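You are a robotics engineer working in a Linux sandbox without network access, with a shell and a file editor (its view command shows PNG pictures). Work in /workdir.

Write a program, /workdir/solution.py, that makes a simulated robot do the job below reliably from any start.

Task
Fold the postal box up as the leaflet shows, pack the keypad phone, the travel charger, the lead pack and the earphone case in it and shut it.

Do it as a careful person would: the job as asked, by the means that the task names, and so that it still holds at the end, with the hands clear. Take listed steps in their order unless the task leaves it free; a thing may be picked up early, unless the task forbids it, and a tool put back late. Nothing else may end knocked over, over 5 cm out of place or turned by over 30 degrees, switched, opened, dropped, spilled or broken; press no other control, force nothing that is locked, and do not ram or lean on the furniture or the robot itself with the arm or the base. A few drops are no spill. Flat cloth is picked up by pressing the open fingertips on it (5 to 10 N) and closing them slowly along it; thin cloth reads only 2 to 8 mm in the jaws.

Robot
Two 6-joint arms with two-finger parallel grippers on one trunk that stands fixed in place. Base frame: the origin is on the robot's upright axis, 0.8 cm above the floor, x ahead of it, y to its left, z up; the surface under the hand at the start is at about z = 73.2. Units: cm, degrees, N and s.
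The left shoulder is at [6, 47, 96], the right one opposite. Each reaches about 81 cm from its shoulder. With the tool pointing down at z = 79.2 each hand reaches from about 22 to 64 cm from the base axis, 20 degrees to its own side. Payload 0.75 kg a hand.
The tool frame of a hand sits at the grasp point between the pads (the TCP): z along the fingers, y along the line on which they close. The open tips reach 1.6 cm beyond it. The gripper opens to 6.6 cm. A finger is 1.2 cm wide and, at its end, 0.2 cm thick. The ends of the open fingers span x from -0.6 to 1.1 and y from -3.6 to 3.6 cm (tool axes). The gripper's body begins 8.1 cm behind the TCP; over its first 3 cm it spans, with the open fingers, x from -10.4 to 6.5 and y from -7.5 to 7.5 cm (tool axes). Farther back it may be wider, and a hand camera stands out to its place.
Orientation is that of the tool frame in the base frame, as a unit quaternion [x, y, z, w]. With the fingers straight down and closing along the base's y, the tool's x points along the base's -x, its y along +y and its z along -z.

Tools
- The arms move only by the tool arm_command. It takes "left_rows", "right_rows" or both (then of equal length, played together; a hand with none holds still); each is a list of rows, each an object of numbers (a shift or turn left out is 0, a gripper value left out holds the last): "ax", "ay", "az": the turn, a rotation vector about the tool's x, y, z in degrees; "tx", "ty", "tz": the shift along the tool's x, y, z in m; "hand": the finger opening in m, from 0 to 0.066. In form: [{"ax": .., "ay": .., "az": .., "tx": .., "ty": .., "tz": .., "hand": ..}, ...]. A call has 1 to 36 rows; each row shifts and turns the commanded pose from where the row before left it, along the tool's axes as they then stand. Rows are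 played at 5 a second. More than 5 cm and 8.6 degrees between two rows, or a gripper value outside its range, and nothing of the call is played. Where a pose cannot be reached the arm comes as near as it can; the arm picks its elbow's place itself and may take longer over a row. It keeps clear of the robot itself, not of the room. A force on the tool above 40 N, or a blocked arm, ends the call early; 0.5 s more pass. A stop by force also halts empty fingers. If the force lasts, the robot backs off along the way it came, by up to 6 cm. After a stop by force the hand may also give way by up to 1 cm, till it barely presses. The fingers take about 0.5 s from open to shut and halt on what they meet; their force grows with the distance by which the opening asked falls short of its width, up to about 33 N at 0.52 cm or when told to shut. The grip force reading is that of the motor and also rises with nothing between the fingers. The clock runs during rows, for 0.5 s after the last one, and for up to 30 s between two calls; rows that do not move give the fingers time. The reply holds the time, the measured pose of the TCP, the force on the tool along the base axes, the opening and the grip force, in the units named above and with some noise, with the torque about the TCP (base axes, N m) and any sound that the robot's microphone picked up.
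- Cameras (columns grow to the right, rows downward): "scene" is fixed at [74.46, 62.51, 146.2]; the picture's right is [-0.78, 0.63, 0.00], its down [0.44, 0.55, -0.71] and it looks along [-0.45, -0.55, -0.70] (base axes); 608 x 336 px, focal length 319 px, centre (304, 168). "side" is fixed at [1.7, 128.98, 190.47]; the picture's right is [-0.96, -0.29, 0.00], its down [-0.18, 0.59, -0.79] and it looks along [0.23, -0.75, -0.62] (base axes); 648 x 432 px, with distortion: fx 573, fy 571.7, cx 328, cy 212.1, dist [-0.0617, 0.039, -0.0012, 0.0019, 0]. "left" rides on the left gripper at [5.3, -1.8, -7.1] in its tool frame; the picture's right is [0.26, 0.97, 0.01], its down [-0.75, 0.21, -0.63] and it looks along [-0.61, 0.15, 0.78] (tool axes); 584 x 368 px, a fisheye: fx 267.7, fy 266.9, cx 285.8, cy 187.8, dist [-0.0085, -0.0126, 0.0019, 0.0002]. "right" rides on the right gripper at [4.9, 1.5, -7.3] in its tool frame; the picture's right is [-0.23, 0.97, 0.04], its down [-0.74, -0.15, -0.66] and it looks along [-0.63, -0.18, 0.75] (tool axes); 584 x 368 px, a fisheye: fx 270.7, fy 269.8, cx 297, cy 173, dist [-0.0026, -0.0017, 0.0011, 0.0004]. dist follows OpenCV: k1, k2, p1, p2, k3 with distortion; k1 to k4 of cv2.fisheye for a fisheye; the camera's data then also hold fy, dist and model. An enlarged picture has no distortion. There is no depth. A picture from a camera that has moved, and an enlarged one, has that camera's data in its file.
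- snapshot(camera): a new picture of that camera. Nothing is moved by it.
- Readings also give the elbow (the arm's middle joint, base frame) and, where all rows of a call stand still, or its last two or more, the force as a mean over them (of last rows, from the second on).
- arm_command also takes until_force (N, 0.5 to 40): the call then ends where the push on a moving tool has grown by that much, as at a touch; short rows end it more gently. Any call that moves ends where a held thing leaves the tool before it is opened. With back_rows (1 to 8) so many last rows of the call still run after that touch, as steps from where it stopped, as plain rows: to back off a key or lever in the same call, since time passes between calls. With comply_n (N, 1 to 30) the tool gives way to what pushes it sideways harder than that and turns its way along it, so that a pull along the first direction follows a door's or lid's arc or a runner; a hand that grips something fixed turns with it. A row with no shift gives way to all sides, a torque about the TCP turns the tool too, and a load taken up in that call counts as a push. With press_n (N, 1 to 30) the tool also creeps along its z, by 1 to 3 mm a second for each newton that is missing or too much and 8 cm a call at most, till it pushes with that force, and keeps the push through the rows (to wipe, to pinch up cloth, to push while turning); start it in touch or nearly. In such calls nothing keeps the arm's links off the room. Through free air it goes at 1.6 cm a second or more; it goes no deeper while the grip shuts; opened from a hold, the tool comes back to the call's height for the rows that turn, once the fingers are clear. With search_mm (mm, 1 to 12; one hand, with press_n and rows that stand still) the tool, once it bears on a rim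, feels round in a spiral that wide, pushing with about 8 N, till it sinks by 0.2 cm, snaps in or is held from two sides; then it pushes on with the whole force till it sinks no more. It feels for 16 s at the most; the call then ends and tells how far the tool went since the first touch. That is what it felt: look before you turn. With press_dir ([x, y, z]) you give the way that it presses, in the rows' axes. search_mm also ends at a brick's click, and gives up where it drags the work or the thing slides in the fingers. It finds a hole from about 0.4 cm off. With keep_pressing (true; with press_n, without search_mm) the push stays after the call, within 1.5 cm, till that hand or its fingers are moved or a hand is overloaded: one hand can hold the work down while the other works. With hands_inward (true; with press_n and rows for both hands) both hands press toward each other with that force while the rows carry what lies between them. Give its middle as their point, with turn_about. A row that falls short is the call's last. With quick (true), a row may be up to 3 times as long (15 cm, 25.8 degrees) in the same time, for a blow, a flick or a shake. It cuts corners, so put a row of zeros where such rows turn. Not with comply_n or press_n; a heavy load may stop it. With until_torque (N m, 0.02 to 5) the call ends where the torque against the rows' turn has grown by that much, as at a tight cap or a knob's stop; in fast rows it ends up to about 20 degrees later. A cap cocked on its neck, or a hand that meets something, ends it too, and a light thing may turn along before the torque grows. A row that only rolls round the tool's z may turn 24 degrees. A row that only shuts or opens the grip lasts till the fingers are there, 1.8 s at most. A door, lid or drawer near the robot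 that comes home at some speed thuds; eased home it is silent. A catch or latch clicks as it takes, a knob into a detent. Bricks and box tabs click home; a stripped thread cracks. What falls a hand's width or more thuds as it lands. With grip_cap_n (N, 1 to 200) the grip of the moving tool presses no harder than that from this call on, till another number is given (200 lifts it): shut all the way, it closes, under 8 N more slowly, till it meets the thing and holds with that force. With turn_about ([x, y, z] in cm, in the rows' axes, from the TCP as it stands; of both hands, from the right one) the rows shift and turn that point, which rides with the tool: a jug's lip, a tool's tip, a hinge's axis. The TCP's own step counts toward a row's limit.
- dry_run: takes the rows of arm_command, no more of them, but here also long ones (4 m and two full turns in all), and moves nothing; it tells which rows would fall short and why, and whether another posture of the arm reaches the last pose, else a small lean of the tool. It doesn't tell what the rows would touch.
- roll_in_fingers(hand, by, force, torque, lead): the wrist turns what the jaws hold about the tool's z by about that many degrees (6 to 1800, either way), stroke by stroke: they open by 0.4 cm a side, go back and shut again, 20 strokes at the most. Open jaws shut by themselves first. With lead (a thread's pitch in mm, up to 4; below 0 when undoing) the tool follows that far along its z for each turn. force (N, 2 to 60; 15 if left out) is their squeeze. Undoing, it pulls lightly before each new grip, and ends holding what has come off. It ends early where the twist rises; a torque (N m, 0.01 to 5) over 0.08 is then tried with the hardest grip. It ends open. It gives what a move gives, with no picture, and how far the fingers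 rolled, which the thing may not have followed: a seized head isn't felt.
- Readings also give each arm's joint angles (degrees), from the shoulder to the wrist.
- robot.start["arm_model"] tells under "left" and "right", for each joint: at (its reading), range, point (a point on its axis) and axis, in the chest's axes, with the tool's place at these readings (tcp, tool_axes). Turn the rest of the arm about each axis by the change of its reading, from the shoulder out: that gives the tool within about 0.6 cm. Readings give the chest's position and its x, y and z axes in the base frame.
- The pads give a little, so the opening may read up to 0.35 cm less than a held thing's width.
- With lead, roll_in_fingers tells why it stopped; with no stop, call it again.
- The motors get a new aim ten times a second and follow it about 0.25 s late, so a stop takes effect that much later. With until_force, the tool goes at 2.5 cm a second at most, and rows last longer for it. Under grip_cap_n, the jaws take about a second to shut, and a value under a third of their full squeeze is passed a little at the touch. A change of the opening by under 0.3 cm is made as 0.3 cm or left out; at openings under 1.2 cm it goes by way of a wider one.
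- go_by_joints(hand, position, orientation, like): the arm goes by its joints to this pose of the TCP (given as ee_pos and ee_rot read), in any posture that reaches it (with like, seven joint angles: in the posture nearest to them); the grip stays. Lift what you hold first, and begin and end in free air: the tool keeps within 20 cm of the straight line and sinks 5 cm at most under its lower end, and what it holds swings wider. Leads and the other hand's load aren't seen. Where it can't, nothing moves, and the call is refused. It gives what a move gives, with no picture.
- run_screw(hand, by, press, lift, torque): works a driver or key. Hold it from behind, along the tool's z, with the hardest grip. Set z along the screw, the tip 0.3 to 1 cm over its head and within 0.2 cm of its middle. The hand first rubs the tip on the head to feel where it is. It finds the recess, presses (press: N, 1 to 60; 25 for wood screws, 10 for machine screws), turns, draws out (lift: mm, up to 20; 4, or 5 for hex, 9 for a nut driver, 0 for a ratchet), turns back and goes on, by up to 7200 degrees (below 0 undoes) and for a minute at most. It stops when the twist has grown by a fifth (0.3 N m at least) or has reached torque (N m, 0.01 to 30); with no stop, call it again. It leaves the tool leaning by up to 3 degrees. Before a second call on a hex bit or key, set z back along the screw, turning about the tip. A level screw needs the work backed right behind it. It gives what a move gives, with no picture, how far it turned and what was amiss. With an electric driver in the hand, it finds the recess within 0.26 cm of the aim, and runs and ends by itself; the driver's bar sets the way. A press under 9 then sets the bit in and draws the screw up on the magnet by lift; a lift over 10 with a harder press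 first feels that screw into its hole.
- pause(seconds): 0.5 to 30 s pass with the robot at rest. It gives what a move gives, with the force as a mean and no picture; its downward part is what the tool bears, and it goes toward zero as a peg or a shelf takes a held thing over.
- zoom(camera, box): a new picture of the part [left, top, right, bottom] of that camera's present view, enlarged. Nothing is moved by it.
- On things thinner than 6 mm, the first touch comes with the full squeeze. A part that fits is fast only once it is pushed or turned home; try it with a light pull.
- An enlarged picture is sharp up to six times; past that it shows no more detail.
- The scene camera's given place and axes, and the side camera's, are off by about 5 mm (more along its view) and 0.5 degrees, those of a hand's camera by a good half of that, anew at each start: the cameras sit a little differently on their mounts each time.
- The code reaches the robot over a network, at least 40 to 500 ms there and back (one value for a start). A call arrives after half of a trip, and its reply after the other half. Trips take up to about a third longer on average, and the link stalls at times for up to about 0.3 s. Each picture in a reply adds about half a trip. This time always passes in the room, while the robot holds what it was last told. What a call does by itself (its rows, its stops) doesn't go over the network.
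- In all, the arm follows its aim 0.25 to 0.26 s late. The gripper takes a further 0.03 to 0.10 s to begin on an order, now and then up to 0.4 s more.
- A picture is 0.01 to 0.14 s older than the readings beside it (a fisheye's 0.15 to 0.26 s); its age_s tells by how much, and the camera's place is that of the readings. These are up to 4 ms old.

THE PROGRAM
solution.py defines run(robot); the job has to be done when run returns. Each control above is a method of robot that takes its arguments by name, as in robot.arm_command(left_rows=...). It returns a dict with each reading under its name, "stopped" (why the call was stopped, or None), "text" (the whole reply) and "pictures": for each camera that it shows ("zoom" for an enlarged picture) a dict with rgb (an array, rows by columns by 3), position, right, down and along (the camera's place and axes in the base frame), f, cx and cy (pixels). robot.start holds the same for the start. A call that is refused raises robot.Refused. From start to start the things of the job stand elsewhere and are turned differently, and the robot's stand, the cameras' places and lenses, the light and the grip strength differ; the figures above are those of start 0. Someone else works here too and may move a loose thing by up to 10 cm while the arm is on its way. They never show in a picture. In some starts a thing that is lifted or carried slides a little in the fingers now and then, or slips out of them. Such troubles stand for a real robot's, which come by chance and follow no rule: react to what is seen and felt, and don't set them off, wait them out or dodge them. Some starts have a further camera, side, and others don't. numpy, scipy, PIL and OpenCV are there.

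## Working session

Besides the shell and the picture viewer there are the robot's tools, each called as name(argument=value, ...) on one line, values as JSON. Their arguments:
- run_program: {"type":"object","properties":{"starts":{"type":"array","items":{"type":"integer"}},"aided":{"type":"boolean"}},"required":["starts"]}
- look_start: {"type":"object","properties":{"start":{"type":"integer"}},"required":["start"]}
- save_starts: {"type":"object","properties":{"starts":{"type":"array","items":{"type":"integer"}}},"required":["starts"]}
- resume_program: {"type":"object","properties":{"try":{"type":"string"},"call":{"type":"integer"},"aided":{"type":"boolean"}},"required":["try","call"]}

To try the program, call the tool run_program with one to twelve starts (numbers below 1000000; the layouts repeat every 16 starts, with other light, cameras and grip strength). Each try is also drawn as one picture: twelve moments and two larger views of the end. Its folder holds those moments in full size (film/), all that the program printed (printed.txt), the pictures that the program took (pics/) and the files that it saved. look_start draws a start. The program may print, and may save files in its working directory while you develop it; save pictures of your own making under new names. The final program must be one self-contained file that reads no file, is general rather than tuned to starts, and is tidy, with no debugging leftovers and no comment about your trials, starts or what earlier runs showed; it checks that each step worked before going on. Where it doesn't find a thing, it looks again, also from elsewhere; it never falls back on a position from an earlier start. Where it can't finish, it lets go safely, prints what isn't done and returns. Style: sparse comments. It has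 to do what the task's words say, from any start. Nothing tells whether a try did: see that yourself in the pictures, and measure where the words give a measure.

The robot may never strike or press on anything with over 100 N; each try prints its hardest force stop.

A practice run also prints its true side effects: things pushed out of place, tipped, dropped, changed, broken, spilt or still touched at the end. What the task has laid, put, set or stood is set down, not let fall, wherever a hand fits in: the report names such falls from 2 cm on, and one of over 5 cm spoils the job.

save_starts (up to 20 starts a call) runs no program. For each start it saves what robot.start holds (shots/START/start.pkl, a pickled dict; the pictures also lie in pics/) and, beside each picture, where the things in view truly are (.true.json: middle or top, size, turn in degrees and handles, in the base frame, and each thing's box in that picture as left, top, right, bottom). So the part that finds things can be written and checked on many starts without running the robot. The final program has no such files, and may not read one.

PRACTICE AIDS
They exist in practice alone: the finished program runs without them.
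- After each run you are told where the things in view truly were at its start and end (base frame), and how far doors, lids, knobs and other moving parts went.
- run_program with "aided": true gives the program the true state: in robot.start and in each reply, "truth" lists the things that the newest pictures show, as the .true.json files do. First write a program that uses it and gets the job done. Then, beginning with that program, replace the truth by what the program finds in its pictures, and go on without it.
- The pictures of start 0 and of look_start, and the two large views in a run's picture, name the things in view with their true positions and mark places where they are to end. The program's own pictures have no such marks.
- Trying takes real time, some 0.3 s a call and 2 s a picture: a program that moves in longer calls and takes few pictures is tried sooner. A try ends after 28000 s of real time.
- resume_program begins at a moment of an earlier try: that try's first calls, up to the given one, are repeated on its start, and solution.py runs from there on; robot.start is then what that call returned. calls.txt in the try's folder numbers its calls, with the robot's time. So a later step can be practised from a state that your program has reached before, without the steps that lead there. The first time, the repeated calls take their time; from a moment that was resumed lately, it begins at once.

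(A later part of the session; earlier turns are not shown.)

```bash
cd /workdir; d=$(ls -d runs/*103* | head -20); echo $d; for x in $d; do ls $x; done | head -60
```

```text
runs/103_start1200 runs/103_start1201 runs/103_start1202 runs/103_start1203 runs/103_start1204 runs/103_start1205
calls.txt
film
film.png
pics
printed.txt
solution.py
calls.txt
film
film.png
pics
printed.txt
solution.py
calls.txt
film
film.png
pics
printed.txt
solution.py
calls.txt
film
film.png
pics
printed.txt
solution.py
calls.txt
film
film.png
pics
printed.txt
solution.py
calls.txt
film
film.png
pics
printed.txt
solution.py
```

View /workdir/runs/103_start1203/film.png

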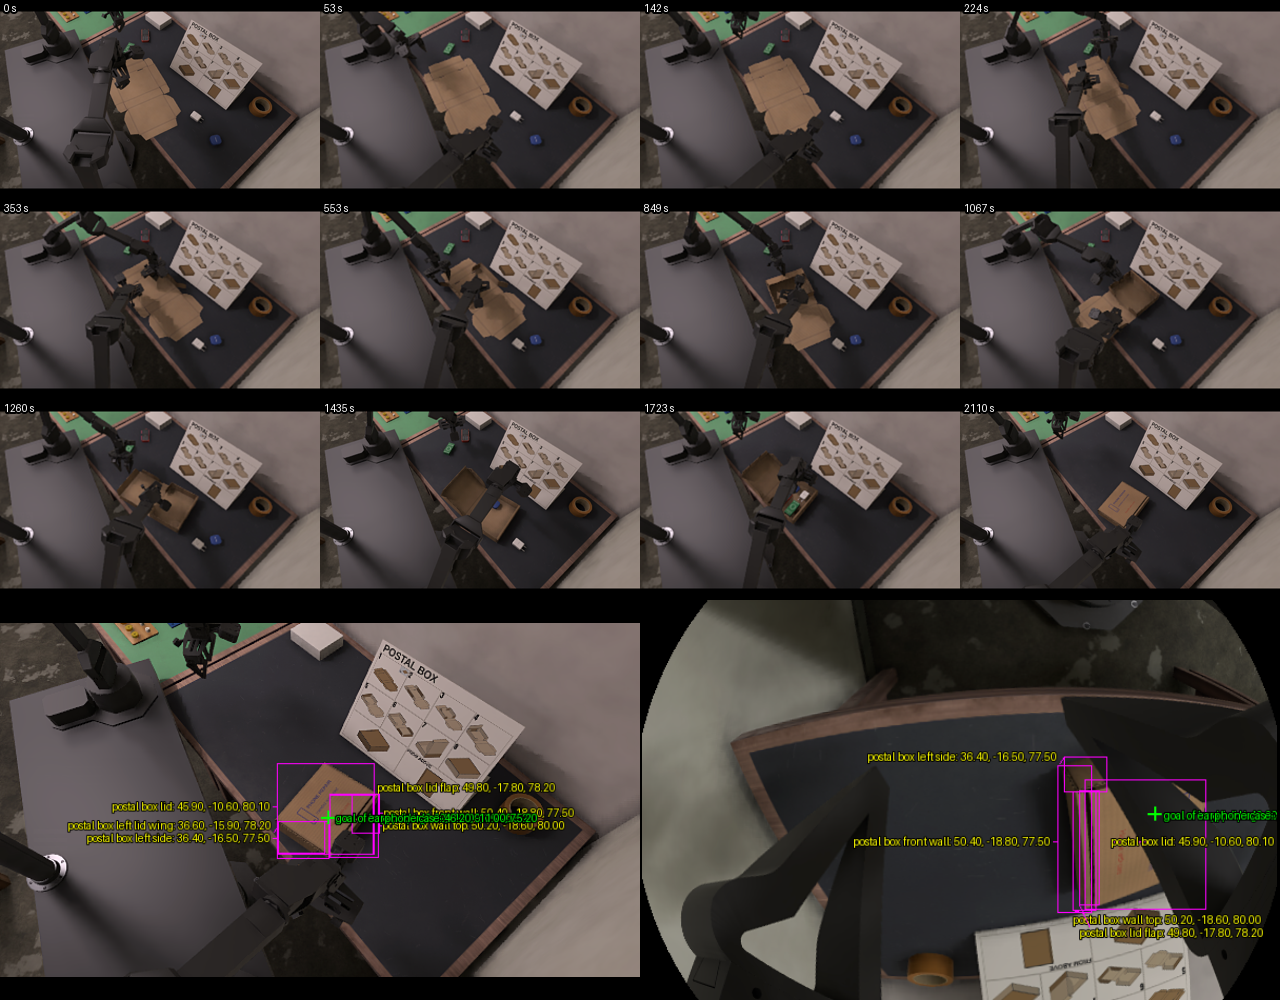

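View /workdir/runs/103_start1202/film.png

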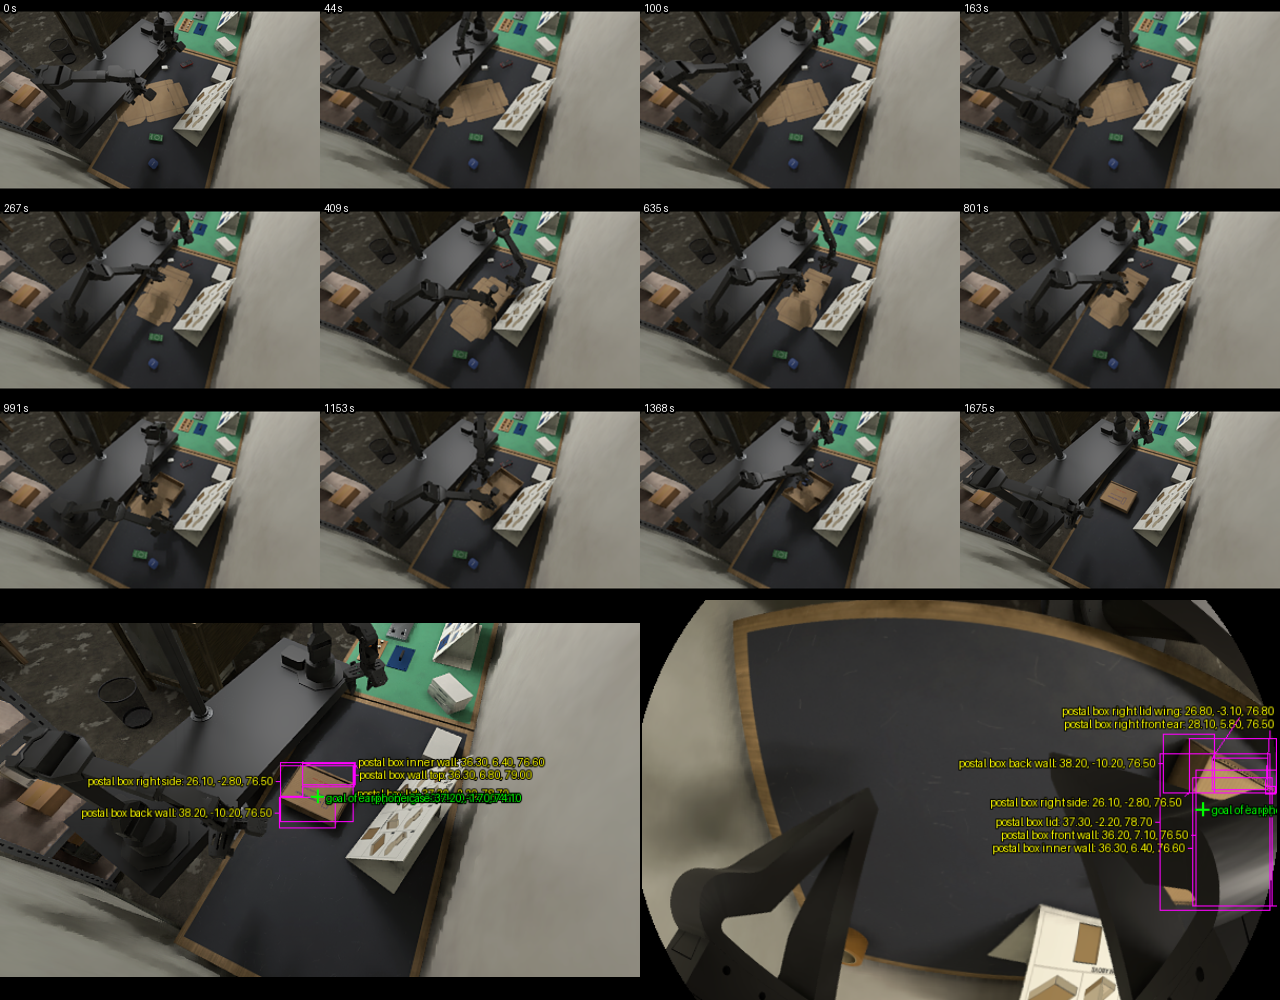

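```bash
cd /workdir; for s in 1200 1201 1202 1203 1204 1205; do echo == $s; cat runs/103_start$s/printed.txt | head -30; tail -2 runs/103_start$s/calls.txt; ls runs/103_start$s/film; done
```

```text
== 1200
trying again: the wing- does not come up
trying again: the wing- does not come up
1237 1951.2 s arm_command
1238 1952.6 s arm_command
00_0s.png
01_52s.png
02_120s.png
03_204s.png
04_329s.png
05_512s.png
06_764s.png
07_949s.png
08_1168s.png
09_1432s.png
10_1680s.png
11_1953s.png
== 1201
1094 1921.3 s arm_command
1095 1922.8 s arm_command
00_0s.png
01_47s.png
02_133s.png
03_208s.png
04_323s.png
05_491s.png
06_736s.png
07_908s.png
08_1093s.png
09_1336s.png
10_1643s.png
11_1923s.png
== 1202
1157 1670.5 s arm_command
1158 1675.1 s arm_command
00_0s.png
01_44s.png
02_100s.png
03_163s.png
04_267s.png
05_409s.png
06_635s.png
07_801s.png
08_991s.png
09_1153s.png
10_1368s.png
11_1675s.png
== 1203
1181 2108.4 s arm_command
1182 2109.9 s arm_command
00_0s.png
01_53s.png
02_142s.png
03_224s.png
04_353s.png
05_553s.png
06_849s.png
07_1067s.png
08_1260s.png
09_1435s.png
10_1723s.png
11_2110s.png
== 1204
1243 2092.2 s arm_command
1244 2096.5 s arm_command
00_0s.png
01_47s.png
02_108s.png
03_176s.png
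04_319s.png
05_529s.png
06_791s.png
07_979s.png
08_1186s.png
09_1471s.png
10_1812s.png
11_2097s.png
== 1205
1042 1821.5 s arm_command
1043 1826.2 s arm_command
00_0s.png
01_51s.png
02_113s.png
03_180s.png
04_294s.png
05_456s.png
06_673s.png
07_843s.png
08_1022s.png
09_1261s.png
10_1540s.png
11_1826s.png
```

```bash
cd /workdir; wc -l src/*; sed -n 118,205p solution.py; sed -n 255,620p solution.py
```

```text
   205 src/a_base.py
    53 src/b_kin.py
   123 src/c_box.py
    28 src/c_item.py
   137 src/d_arm.py
   186 src/e_rig.py
   120 src/f_sight.py
   298 src/g_moves.py
    74 src/h_plan.py
   125 src/h_watch.py
   204 src/h_x_survey.py
   154 src/h_y_handle.py
   261 src/i_fold.py
   139 src/j_job.py
    21 src/x_dev.py
    87 src/x_job.py
  2215 total
    return (planes.reshape(-1, 4) @ flat).reshape(10, len(solids), -1).max(0).min(0).reshape(pts.shape[:-1])


def blocked(solids, eye, rays, far):
    """Whether rays from a point run into a solid within their lengths."""
    planes = np.asarray(solids, np.float32).swapaxes(0, 1)
    rate = planes[..., :3] @ rays.T.astype(np.float32) + np.float32(1e-9)
    at = -(planes @ np.float32([*eye, 1]))[..., None] / rate
    return (np.where(rate < 0, at, 0).max(0) < np.where(rate > 0, at, far).min(0).clip(None, far)).any(0)


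def clumps(pts, cell):
    """The hulls of the groups that points on a plane form."""
    if not len(pts):
        return []
    cells = tuple(np.int32((pts - pts.min(0)) / cell).T)
    grid = np.zeros(np.max(cells, 1) + 1, np.uint8)
    grid[cells] = 1
    count, labels = cv2.connectedComponents(cv2.dilate(grid, np.ones((2, 2), np.uint8)))
    return [cv2.convexHull(np.float32(pts[labels[cells] == label]))[:, 0] for label in range(1, count)]


def enclosing(outline, z):
    """The smallest rectangle round an outline: its place, length and width."""
    middle, sides, angle = cv2.minAreaRect(outline)
    return shift(*middle, z) @ turn(Z, angle + 90 * (sides[1] > sides[0])), max(sides), min(sides)


class Failed(Exception):
    pass


class View:
    """A picture with its camera's lens and pose."""

    def __init__(self, pic):
        self.rgb = np.ascontiguousarray(pic['rgb'])
        self.h, self.w = self.rgb.shape[:2]
        axes = np.array([pic['right'], pic['down'], pic['along']], float).T
        self.T = pose(Rotation.from_matrix(axes).as_matrix(), pic['position'])
        self.f = np.array([pic['f'], pic.get('fy', pic['f'])], float)
        self.c = np.array([pic['cx'], pic['cy']], float) - 0.5
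        self.model = pic.get('model')
        self.dist = np.array(pic.get('dist', np.zeros(5)), float)

    def pixels(self, pts, T=None):
        q = apply(inv(self.T if T is None else T), pts)
        k = self.dist
        if self.model == 'fisheye':
            r = np.hypot(q[..., 0], q[..., 1]) + 1e-9
            a = np.minimum(np.arctan2(r, q[..., 2]), 1.6)
            s = a * a
            m = q[..., :2] * (a * (1 + s * (k[0] + s * (k[1] + s * (k[2] + s * k[3])))) / r)[..., None]
        else:
            m = q[..., :2] / np.maximum(q[..., 2:], 1e-3)
            x, y = np.clip(m[..., 0], -1.2, 1.2), np.clip(m[..., 1], -1.2, 1.2)
            s = x * x + y * y
            m = m * (1 + s * (k[0] + s * (k[1] + s * k[4])))[..., None] + np.stack(
                [2 * k[2] * x * y + k[3] * (s + 2 * x * x), k[2] * (s + 2 * y * y) + 2 * k[3] * x * y], -1)
        return m * self.f + self.c

    def rays(self, px, T=None):
        m = (np.asarray(px, float) - self.c) / self.f
        k = self.dist
        if self.model == 'fisheye':
            r = np.linalg.norm(m, axis=-1) + 1e-9
            a = r.copy()
            for _ in range(8):
                s = np.minimum(a * a, 2.5)
                a = r / (1 + s * (k[0] + s * (k[1] + s * (k[2] + s * k[3]))))
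            d = np.concatenate([m * (np.sin(a) / r)[..., None], np.cos(a)[..., None]], -1)
        else:
            m = cv2.undistortPoints(m.reshape(-1, 1, 2), np.eye(3), k).reshape(m.shape)
            d = np.concatenate([m, np.ones_like(m[..., :1])], -1)
            d /= np.linalg.norm(d, axis=-1, keepdims=True)
        return d @ (self.T if T is None else T)[:3, :3].T

    def on_plane(self, px, z):
        d = self.rays(px)
        return self.T[:3, 3] + d * ((z - self.T[2, 3]) / np.minimum(d[..., 2:], -1e-3))

    def inside(self, px, margin=2):
        return ((px >= margin) & (px <= np.array([self.w, self.h]) - 1 - margin)).all(-1)


def sample(image, px):
    grid = np.float32(px).reshape(len(px), -1, 2)
    return cv2.remap(image, grid, None, cv2.INTER_LINEAR).reshape(px.shape[:-1] + image.shape[2:])
        sign = np.sign(self.axis[5] @ self.axis[3])
        q[..., 3:] = np.degrees(vec(np.arctan2(W[..., 1, 2], W[..., 0, 2]), np.arccos(np.clip(W[..., 2, 2], -1, 1)),
                                    sign * np.arctan2(W[..., 2, 1], -W[..., 2, 0])))
        return q

# The blank's die cut, flat: x across it, y from the front wall to the lid, z up from the card's middle.
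HALF = 0.14
SIDE_X, WALL_Y, EAR_Y, RIM_Y, INNER_Y, WING_X, FLAP_Y = 11.14, 8.67, 8.32, 13.55, 14.25, 10.69, 29.86


def mirrored(points):
    return points + [(-x, y) for x, y in points[::-1]]


def die_cut():
    """Panels by name: parent, a point of the crease, the way the panel extends from it, outline."""
    cut = {
        'base': (None, (0, 0), Y, mirrored([(SIDE_X, -WALL_Y), (SIDE_X, WALL_Y)])),
        'front': ('base', (0, -WALL_Y), -Y, mirrored([(11.3, -RIM_Y), (11.3, -WALL_Y)])),
        'rim': ('front', (0, -RIM_Y), -Y, mirrored([(10.9, -INNER_Y), (10.9, -RIM_Y)])),
        'inner': ('rim', (0, -INNER_Y), -Y, mirrored([(10.57, -18.77), (10.9, -INNER_Y)])),
        'back': ('base', (0, WALL_Y), Y, mirrored([(SIDE_X, WALL_Y), (SIDE_X, RIM_Y)])),
        'lid': ('back', (0, RIM_Y), Y, mirrored([(WING_X, RIM_Y), (WING_X, FLAP_Y)])),
        'flap': ('lid', (0, FLAP_Y), Y, mirrored([(10.28, FLAP_Y), (9.04, 34.06)])),
    }
    for s, tag in ((1, '+'), (-1, '-')):
        half = {
            'side': ('base', (s * SIDE_X, 0), s * X,
                     [(SIDE_X, -EAR_Y), (16.05, -EAR_Y), (16.05, EAR_Y), (SIDE_X, EAR_Y)]),
            'front ear': ('side' + tag, (0, -EAR_Y), -Y,
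                          [(11.48, -14.16), (14.86, -14.16), (15.88, -12.14), (15.88, -EAR_Y), (11.48, -EAR_Y)]),
            'back ear': ('side' + tag, (0, EAR_Y), Y,
                         [(11.48, EAR_Y), (15.88, EAR_Y), (15.88, 12.14), (14.86, 14.14), (11.48, 14.14)]),
            'wing': ('lid', (s * WING_X, 0), s * X,
                     [(WING_X, 14.3), (11.5, 14.6), (12.4, 15.1), (13.2, 15.95), (14.1, 17.4), (14.82, 18.86),
                      (14.82, 27.77), (WING_X, 29.33)]),
        }
        for name, (parent, crease, way, outline) in half.items():
            cut[name + tag] = (parent, crease, way, [(s * x, y) for x, y in outline][::s])
    return {name: (parent, np.array([*crease, 0.0]), way, np.array(outline))
            for name, (parent, crease, way, outline) in cut.items()}


PANELS = die_cut()


def panel_poses(angles):
    poses = {}
    for name, (parent, crease, way, _) in PANELS.items():
        R = rot((way[1], -way[0], 0), angles[name])
        poses[name] = poses.get(parent, np.eye(4)) @ pose(R, crease - R @ crease)
    return poses


def lineage(name):
    return {name} | lineage(PANELS[name][0]) if name else set()


def stacked(poses):
    return np.stack(np.broadcast_arrays(*poses.values()), -3)


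def outside_by(outline, pts):
    """How far points lie outside a convex anticlockwise outline (below zero: inside)."""
    along = np.roll(outline, -1, 0) - outline
    out = np.c_[along[:, 1], -along[:, 0]] / np.linalg.norm(along, axis=1)[:, None]
    return (pts[..., :2] @ out.T - (out * outline).sum(1)).max(-1)


def edge_samples(step=0.6):
    """Points on the panels' edges: panel, place, direction, whether it is cut there and shows its dark flutes."""
    rows = []
    for index, (_, _, _, outline) in enumerate(PANELS.values()):
        for a, b in zip(outline, np.roll(outline, -1, 0)):
            way, count = unit(vec(*(b - a), 0)), int(round(norm(b - a) / step))
            for t in (np.arange(count) + 0.5) / count:
                p = vec(*(a + t * (b - a)), 0)
                cut = min(outside_by(panel[3], p + 0.05 * np.cross(way, Z)) for panel in PANELS.values()) > 0
                rows.append((index, p, way, cut, cut and abs(way[1]) > 0.7))
    return SimpleNamespace(**dict(zip(('panel', 'point', 'way', 'cut', 'fluted'), map(np.array, zip(*rows)))))


def face_samples():
    grid = block(np.arange(-15.5, 16), np.arange(-18.5, 34), [0])[::3]
    inside = np.array([outside_by(panel[3], grid) < 0 for panel in PANELS.values()])
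    return SimpleNamespace(panel=inside.argmax(0)[inside.any(0)], point=grid[inside.any(0)])


def carried(frames, points):
    return (frames[..., :3, :3] @ points[..., None])[..., 0] + frames[..., :3, 3]


EDGES, FACES = edge_samples(), face_samples()
SLABS = {name: prism(panel[3], -HALF, HALF) for name, panel in PANELS.items()}
LENGTH = {name: float(((outline - crease[:2]) @ way[:2]).max()) for name, (_, crease, way, outline) in PANELS.items()}
WIDTH = {name: float(np.ptp(outline @ np.cross(way, Z)[:2])) for name, (_, _, way, outline) in PANELS.items()}


class Box:
    """Where the box lies and how far each crease is folded."""

    def __init__(self, place):
        self.place = place
        self.angles = dict.fromkeys(PANELS, 0.0)

    def panels(self, bent=None):
        return panel_poses({**self.angles, **(bent or {})})

    def crease(self, name, bent=None):
        """A crease's frame: x along it from its middle, y where the flat panel points, z to its inside."""
        parent, point, way, outline = PANELS[name]
        along = np.cross(way, Z)
        span = (outline - point[:2]) @ along[:2]
        return self.panels(bent)[parent] @ pose(np.array([along, way, Z]).T, point + along * (span.max() + span.min()) / 2)

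    def solids(self, bent=None, lift=np.eye(4)):
        poses = self.panels(bent)
        return [slab @ inv(lift @ poses[name]) for name, slab in SLABS.items()]

    def outline(self, bent=None):
        poses, cut = self.panels(bent), np.flatnonzero(EDGES.cut)[::6]
        corners = [apply(poses[name], vec(*PANELS[name][3].T, 0)) for name in SLABS]
        return np.vstack(corners + [carried(stacked(poses)[EDGES.panel[cut]], EDGES.point[cut])])

    def points(self):
        frames = stacked(self.panels())
        return np.vstack([carried(frames[EDGES.panel], EDGES.point)[::4], carried(frames[FACES.panel], FACES.point)[::4]])


# Rough length, width and height, and the colour that marks each thing.
ITEMS = {
    'keypad phone': ((11.2, 4.85, 1.65), lambda r, g, b, pale: r > 1.12 * g + np.maximum(g - b, 0) + 6),
    'lead pack': ((9.5, 4.5, 2.0), lambda r, g, b, pale: g > 1.1 * np.maximum(r, b) + 5),
    'earphone case': ((5.65, 5.05, 2.05), lambda r, g, b, pale: (b > 1.65 * r + 6) & (b > 1.3 * g)),
    'travel charger': ((5.8, 3.65, 2.1), lambda r, g, b, pale: (pale > 0.5) & (g < 0.58 * (r + b))),
}


class Item:
    """A thing to be packed; its place is the middle of its underside, with x along it."""

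    def __init__(self, name, place, size):
        self.name, self.place, self.size = name, place, np.array(size)
        self.on_edge = size[2] > 3

    def outline(self, margin=0.0):
        long, wide = self.size[:2] / 2 + margin
        return rectangle(-long, long, -wide, wide)

    def corners(self, margin):
        return apply(self.place, vec(*self.outline(margin).T, self.size[2]))

    @property
    def solid(self):
        return prism(self.outline(), -5, self.size[2]) @ inv(self.place)


TIP_Z, WIDE = 1.65, 6.6
FINGER_CUTS = np.array([(TIP_Z, -0.22, 0.78, 0.0, 0.17), (-3.0, -2.0, 1.85, 0.48, 2.25), (-4.8, -2.7, 2.8, 0.66, 2.7),
                        (-7.2, -2.0, 2.0, 0.75, 2.75)])


def finger_points():
    rows = []
    for z in (TIP_Z, 0.9, 0.1, -0.9, -1.9, -3.0, -4.0, -4.8, -6.0, -7.2):
        x0, x1, y0, y1 = (np.interp(-z, -FINGER_CUTS[:, 0], column) for column in FINGER_CUTS.T[1:])
        rows.append(block((x0, x1), (y0, y1), [z]))
    return np.vstack(rows)


FINGER = finger_points()
HOUSINGS = [block((-1.85, 1.85), np.linspace(-7.5, 7.5, 7), (-7.2, -10)),
            block((-11, -8, -5, -2), (-2.7, 0, 2.7), (-9.5, -14)),
            block((3.5, 6.5), (-3.3, 0, 3.3), (-7, -9.5)),
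            block((-3.5, 3.5), (-3.5, 3.5), (-11, -14, -17, -20, -23))]
HAND_BALLS = np.array([(0, y, -8.6, 2.3) for y in (-6, -3, 0, 3, 6)] + [(-8.3, 0, -11.8, 3.7), (-4, 0, -11.8, 3.5),
                      (4.7, 0, -8.3, 3.0), (0, 0, -12, 4.2), (0, 0, -16, 4.2)])
FINGER_BALLS = np.array([(0.3, 0.3, 0.9, 0.9), (0.1, 0.9, -1.3, 1.6), (0, 1.6, -4.5, 2.6)])


def fingers(opening):
    one = FINGER + (0, opening / 2, 0)
    return [one, one * (1, -1, 1)]


def wrench(force, lever=np.zeros(3)):
    return np.concatenate(np.broadcast_arrays(force, np.cross(lever, force)), -1)


class Arm:
    """One arm: maps between its readings and the true tool pose, and makes up for its soft joints."""

    FRICTION = np.array([0.25, 0.58, 0.3, 0.15, 0.08, 0.33])
    STIFFNESS = np.array([43, 265, 227, 10, 37, 10.4]) * 100
    MOST_GIVE = 5.8
    SPREAD = np.repeat((0.4, 0.006, 0.7, 2.0, 0.35, 0.005), 3)
    EASY = np.array([(-40, 115), (-45, 62), (34, 150), (-120, 120), (16, 112), (-163, 163)], float)

    def __init__(self, start, side):
        self.side, self.sign = side, 1 if side == 'left' else -1
        self.kin = Kinematics(start, side)
        self.errors, self.gains = np.zeros(18), np.ones(3)
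        self.read(start)
        self.picture = start['pictures'][side]
        self.camera = inv(self.reading) @ View(self.picture).T
        self.asked = self.opening
        self.engaged, self.load, self.drift = False, None, 0
        self.restart()

    def read(self, reply):
        self.reading = pose(Rotation.from_quat(reply[self.side + '_ee_rot']).as_matrix(), reply[self.side + '_ee_pos'])
        self.q = self.kin.inverse(self.reading)
        self.opening, self.posture = reply[self.side + '_grip_width'], reply[self.side + '_joint angles']
        self.force = np.array(reply.get(self.side + '_mean force', reply[self.side + '_force']))

    def restart(self):
        self.command, self.aim = self.reading, self.q
        self.push = self.way = self.strain = self.bias = np.zeros(6)

    def mount(self, errors=None):
        errors = self.errors if errors is None else errors
        return pose(p=self.kin.shoulder) @ twist(errors) @ pose(p=-self.kin.shoulder)

    def true_pose(self, q, errors=None):
        errors = self.errors if errors is None else errors
        return self.mount(errors) @ self.kin.forward(q + errors[..., 6:12])

    def camera_pose(self, q, errors=None):
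        errors = self.errors if errors is None else errors
        return self.true_pose(q, errors) @ self.camera @ twist(errors[..., 12:])

    def joints(self, T):
        return self.kin.inverse(inv(self.mount()) @ T) - self.errors[6:12]

    @property
    def pose(self):
        return self.true_pose(self.q)

    @property
    def goal(self):
        return self.true_pose(self.aim)

    def awkward(self, q):
        return 0.15 * (short_of(q, self.EASY[:, 0]) + short_of(self.EASY[:, 1], q)).sum(-1)

    def balls(self, q, opening):
        T, _, joints = self.kin.chain(q + self.errors[6:12])
        one = FINGER_BALLS + (0, opening / 2, 0, 0)
        hand = np.vstack([one, one * (1, -1, 1, 1), HAND_BALLS])
        t = np.linspace(0, 1, 7)[:, None]
        links = [joints[..., a:a + 1, :] * (1 - t) + joints[..., b:b + 1, :] * t for a, b in ((4, 2), (2, 1))]
        centres = np.concatenate([apply(T, hand[:, :3])] + links, -2)
        return apply(self.mount(), centres), np.r_[hand[:, 3], [4.0] * 7, [5.5] * 7]

    def give(self, q, push):
        """How far the joints, and the tool with them, yield under a push."""
        J = self.kin.jacobian(q)
        strain = (J * push[..., None, :]).sum(-1) / self.STIFFNESS
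        return np.degrees(strain), norm((J[..., :3] * strain[..., None]).sum(-2))

    def digs_in(self, way):
        """Whether a tip that sticks on the table bears down the harder as it is led that way."""
        J = self.kin.jacobian(self.aim) @ wrench(np.eye(3), TIP_Z * self.goal[:3, 2]).T
        return np.linalg.solve(J.T / self.STIFFNESS @ J, way)[2] < 0

    def order(self, q, push, opening):
        """The pose to command so that the joints come to q against their friction and a push."""
        strain, far = self.give(q, push)
        strain = strain * self.MOST_GIVE / max(far, self.MOST_GIVE)
        self.way = np.clip(self.way + (q - self.aim) / 0.08 + (strain - self.strain) / 0.4, -1, 1)
        self.aim, self.push, self.strain = q, push, strain
        if opening is not None:
            self.asked = opening = min(max(float(opening), 0.0), WIDE)
        low, high = self.kin.limits.T
        return self.kin.forward(np.clip(q + strain + self.way * self.FRICTION + self.bias, low + 0.7, high - 0.7)), opening

    def divided(self, orders):
        here, pieces = self.command, []
        for there, opening in orders:
            far, wide = gap(here, there)
            count = int(max(far / 4.6, wide / 8.2)) + 1
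            pieces += [(blend(here, there, i / count), None) for i in range(1, count)] + [(there, opening)]
            here = there
        return pieces

    def rows(self, orders, count):
        rows = []
        for there, opening in orders[:count]:
            step, self.command = inv(self.command) @ there, there
            values = [*step[:3, 3] / 100, *np.degrees(rotvec(step[:3, :3]))] + ([] if opening is None else [round(opening / 100, 5)])
            rows.append(dict(zip(('tx', 'ty', 'tz', 'ax', 'ay', 'az', 'hand'), map(float, values))))
        return rows + [{'tx': 0.0}] * (count - len(rows))


PLATFORM = prism(rectangle(-40, 17, -90, 90), 77.5, 83.3)


class Rig:
    """Both arms, what stands around them, and the moves that they can make."""

    def __init__(self, robot):
        self.robot = robot
        self.arms = [Arm(robot.start, side) for side in SIDES]
        self.reply = robot.start
        self.random = np.random.default_rng(1)
        self.box = None
        self.table = 74.0
        self.top = rectangle(30, 60, -50, 50)
        self.fixtures, self.walls = [], []
        self.items, self.packed = {}, set()
        self.heard, self.baffled = '', False

    def other(self, arm):
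        return self.arms[1 - self.arms.index(arm)]

    def send(self, tracks, rest=0, **options):
        """Plays each arm's list of (joints, push, opening)."""
        orders = {arm: [arm.order(*step) for step in track + track[-1:] * rest] for arm, track in tracks.items()}
        while any(orders.values()):
            orders = {arm: arm.divided(order) for arm, order in orders.items()}
            count = min(max(map(len, orders.values())), 36)
            self.reply = self.robot.arm_command(**{arm.side + '_rows': arm.rows(order, count) for arm, order in orders.items()},
                                                **options)
            lines, stop = self.reply['text'].split('\n'), self.reply['stopped']
            self.heard += ''.join(line for line in lines if 'click' in line)
            for arm in self.arms:
                arm.read(self.reply)
                short = stop or any('short by' in line and line.startswith(arm.side) for line in lines)
                arm.drift += 1 if short else 0.002 * (arm in orders)
            if stop and 'left the tool' in stop and not any(arm.load for arm in self.arms):
                # A wall that folds away from a finger counts as lost, too.
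                count = int(re.search(r'\d+|$', stop)[0] or count)
                for arm in self.arms:
                    orders[arm], arm.command = orders.get(arm, [])[count:] or [(arm.command, arm.asked)], arm.reading
                continue
            if stop:
                for arm in self.arms:
                    arm.restart()
                raise Failed(stop)
            orders = {arm: order[count:] for arm, order in orders.items()}

    def track(self, arm, poses, push=None, opening=None, step=1.5, angle=5.0):
        """Straight pieces through the poses; push and opening are one value or one for each pose."""
        poses = np.reshape(poses, (-1, 4, 4))
        pushes = np.broadcast_to(arm.push if push is None else push, (len(poses), 6))
        openings = np.broadcast_to(opening, len(poses))
        here, load, track = arm.goal, arm.push, []
        for there, new, width in zip(poses, pushes, openings):
            far, wide = gap(here, there)
            count = int(max(far / step, wide / angle, np.abs(arm.give(arm.aim, new - load)[0]).max() / 1.5)) + 1
            for t in np.arange(1, count + 1) / count:
                track.append((arm.joints(blend(here, there, t)), load + t * (new - load), width))
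            here, load = there, new
        return track

    def move(self, arm, poses, push=None, opening=None, step=1.5, angle=5.0, **options):
        self.send({arm: self.track(arm, poses, push, opening, step, angle)}, **options)

    def jaws(self, arm, opening, rest=1, **options):
        self.send({arm: [(arm.aim, arm.push, opening)]}, rest, **options)

    def settle(self, arm, within=0.12, tries=2):
        for _ in range(tries):
            far, wide = gap(arm.pose, arm.goal)
            if far < within and wide < 4 * within:
                break
```

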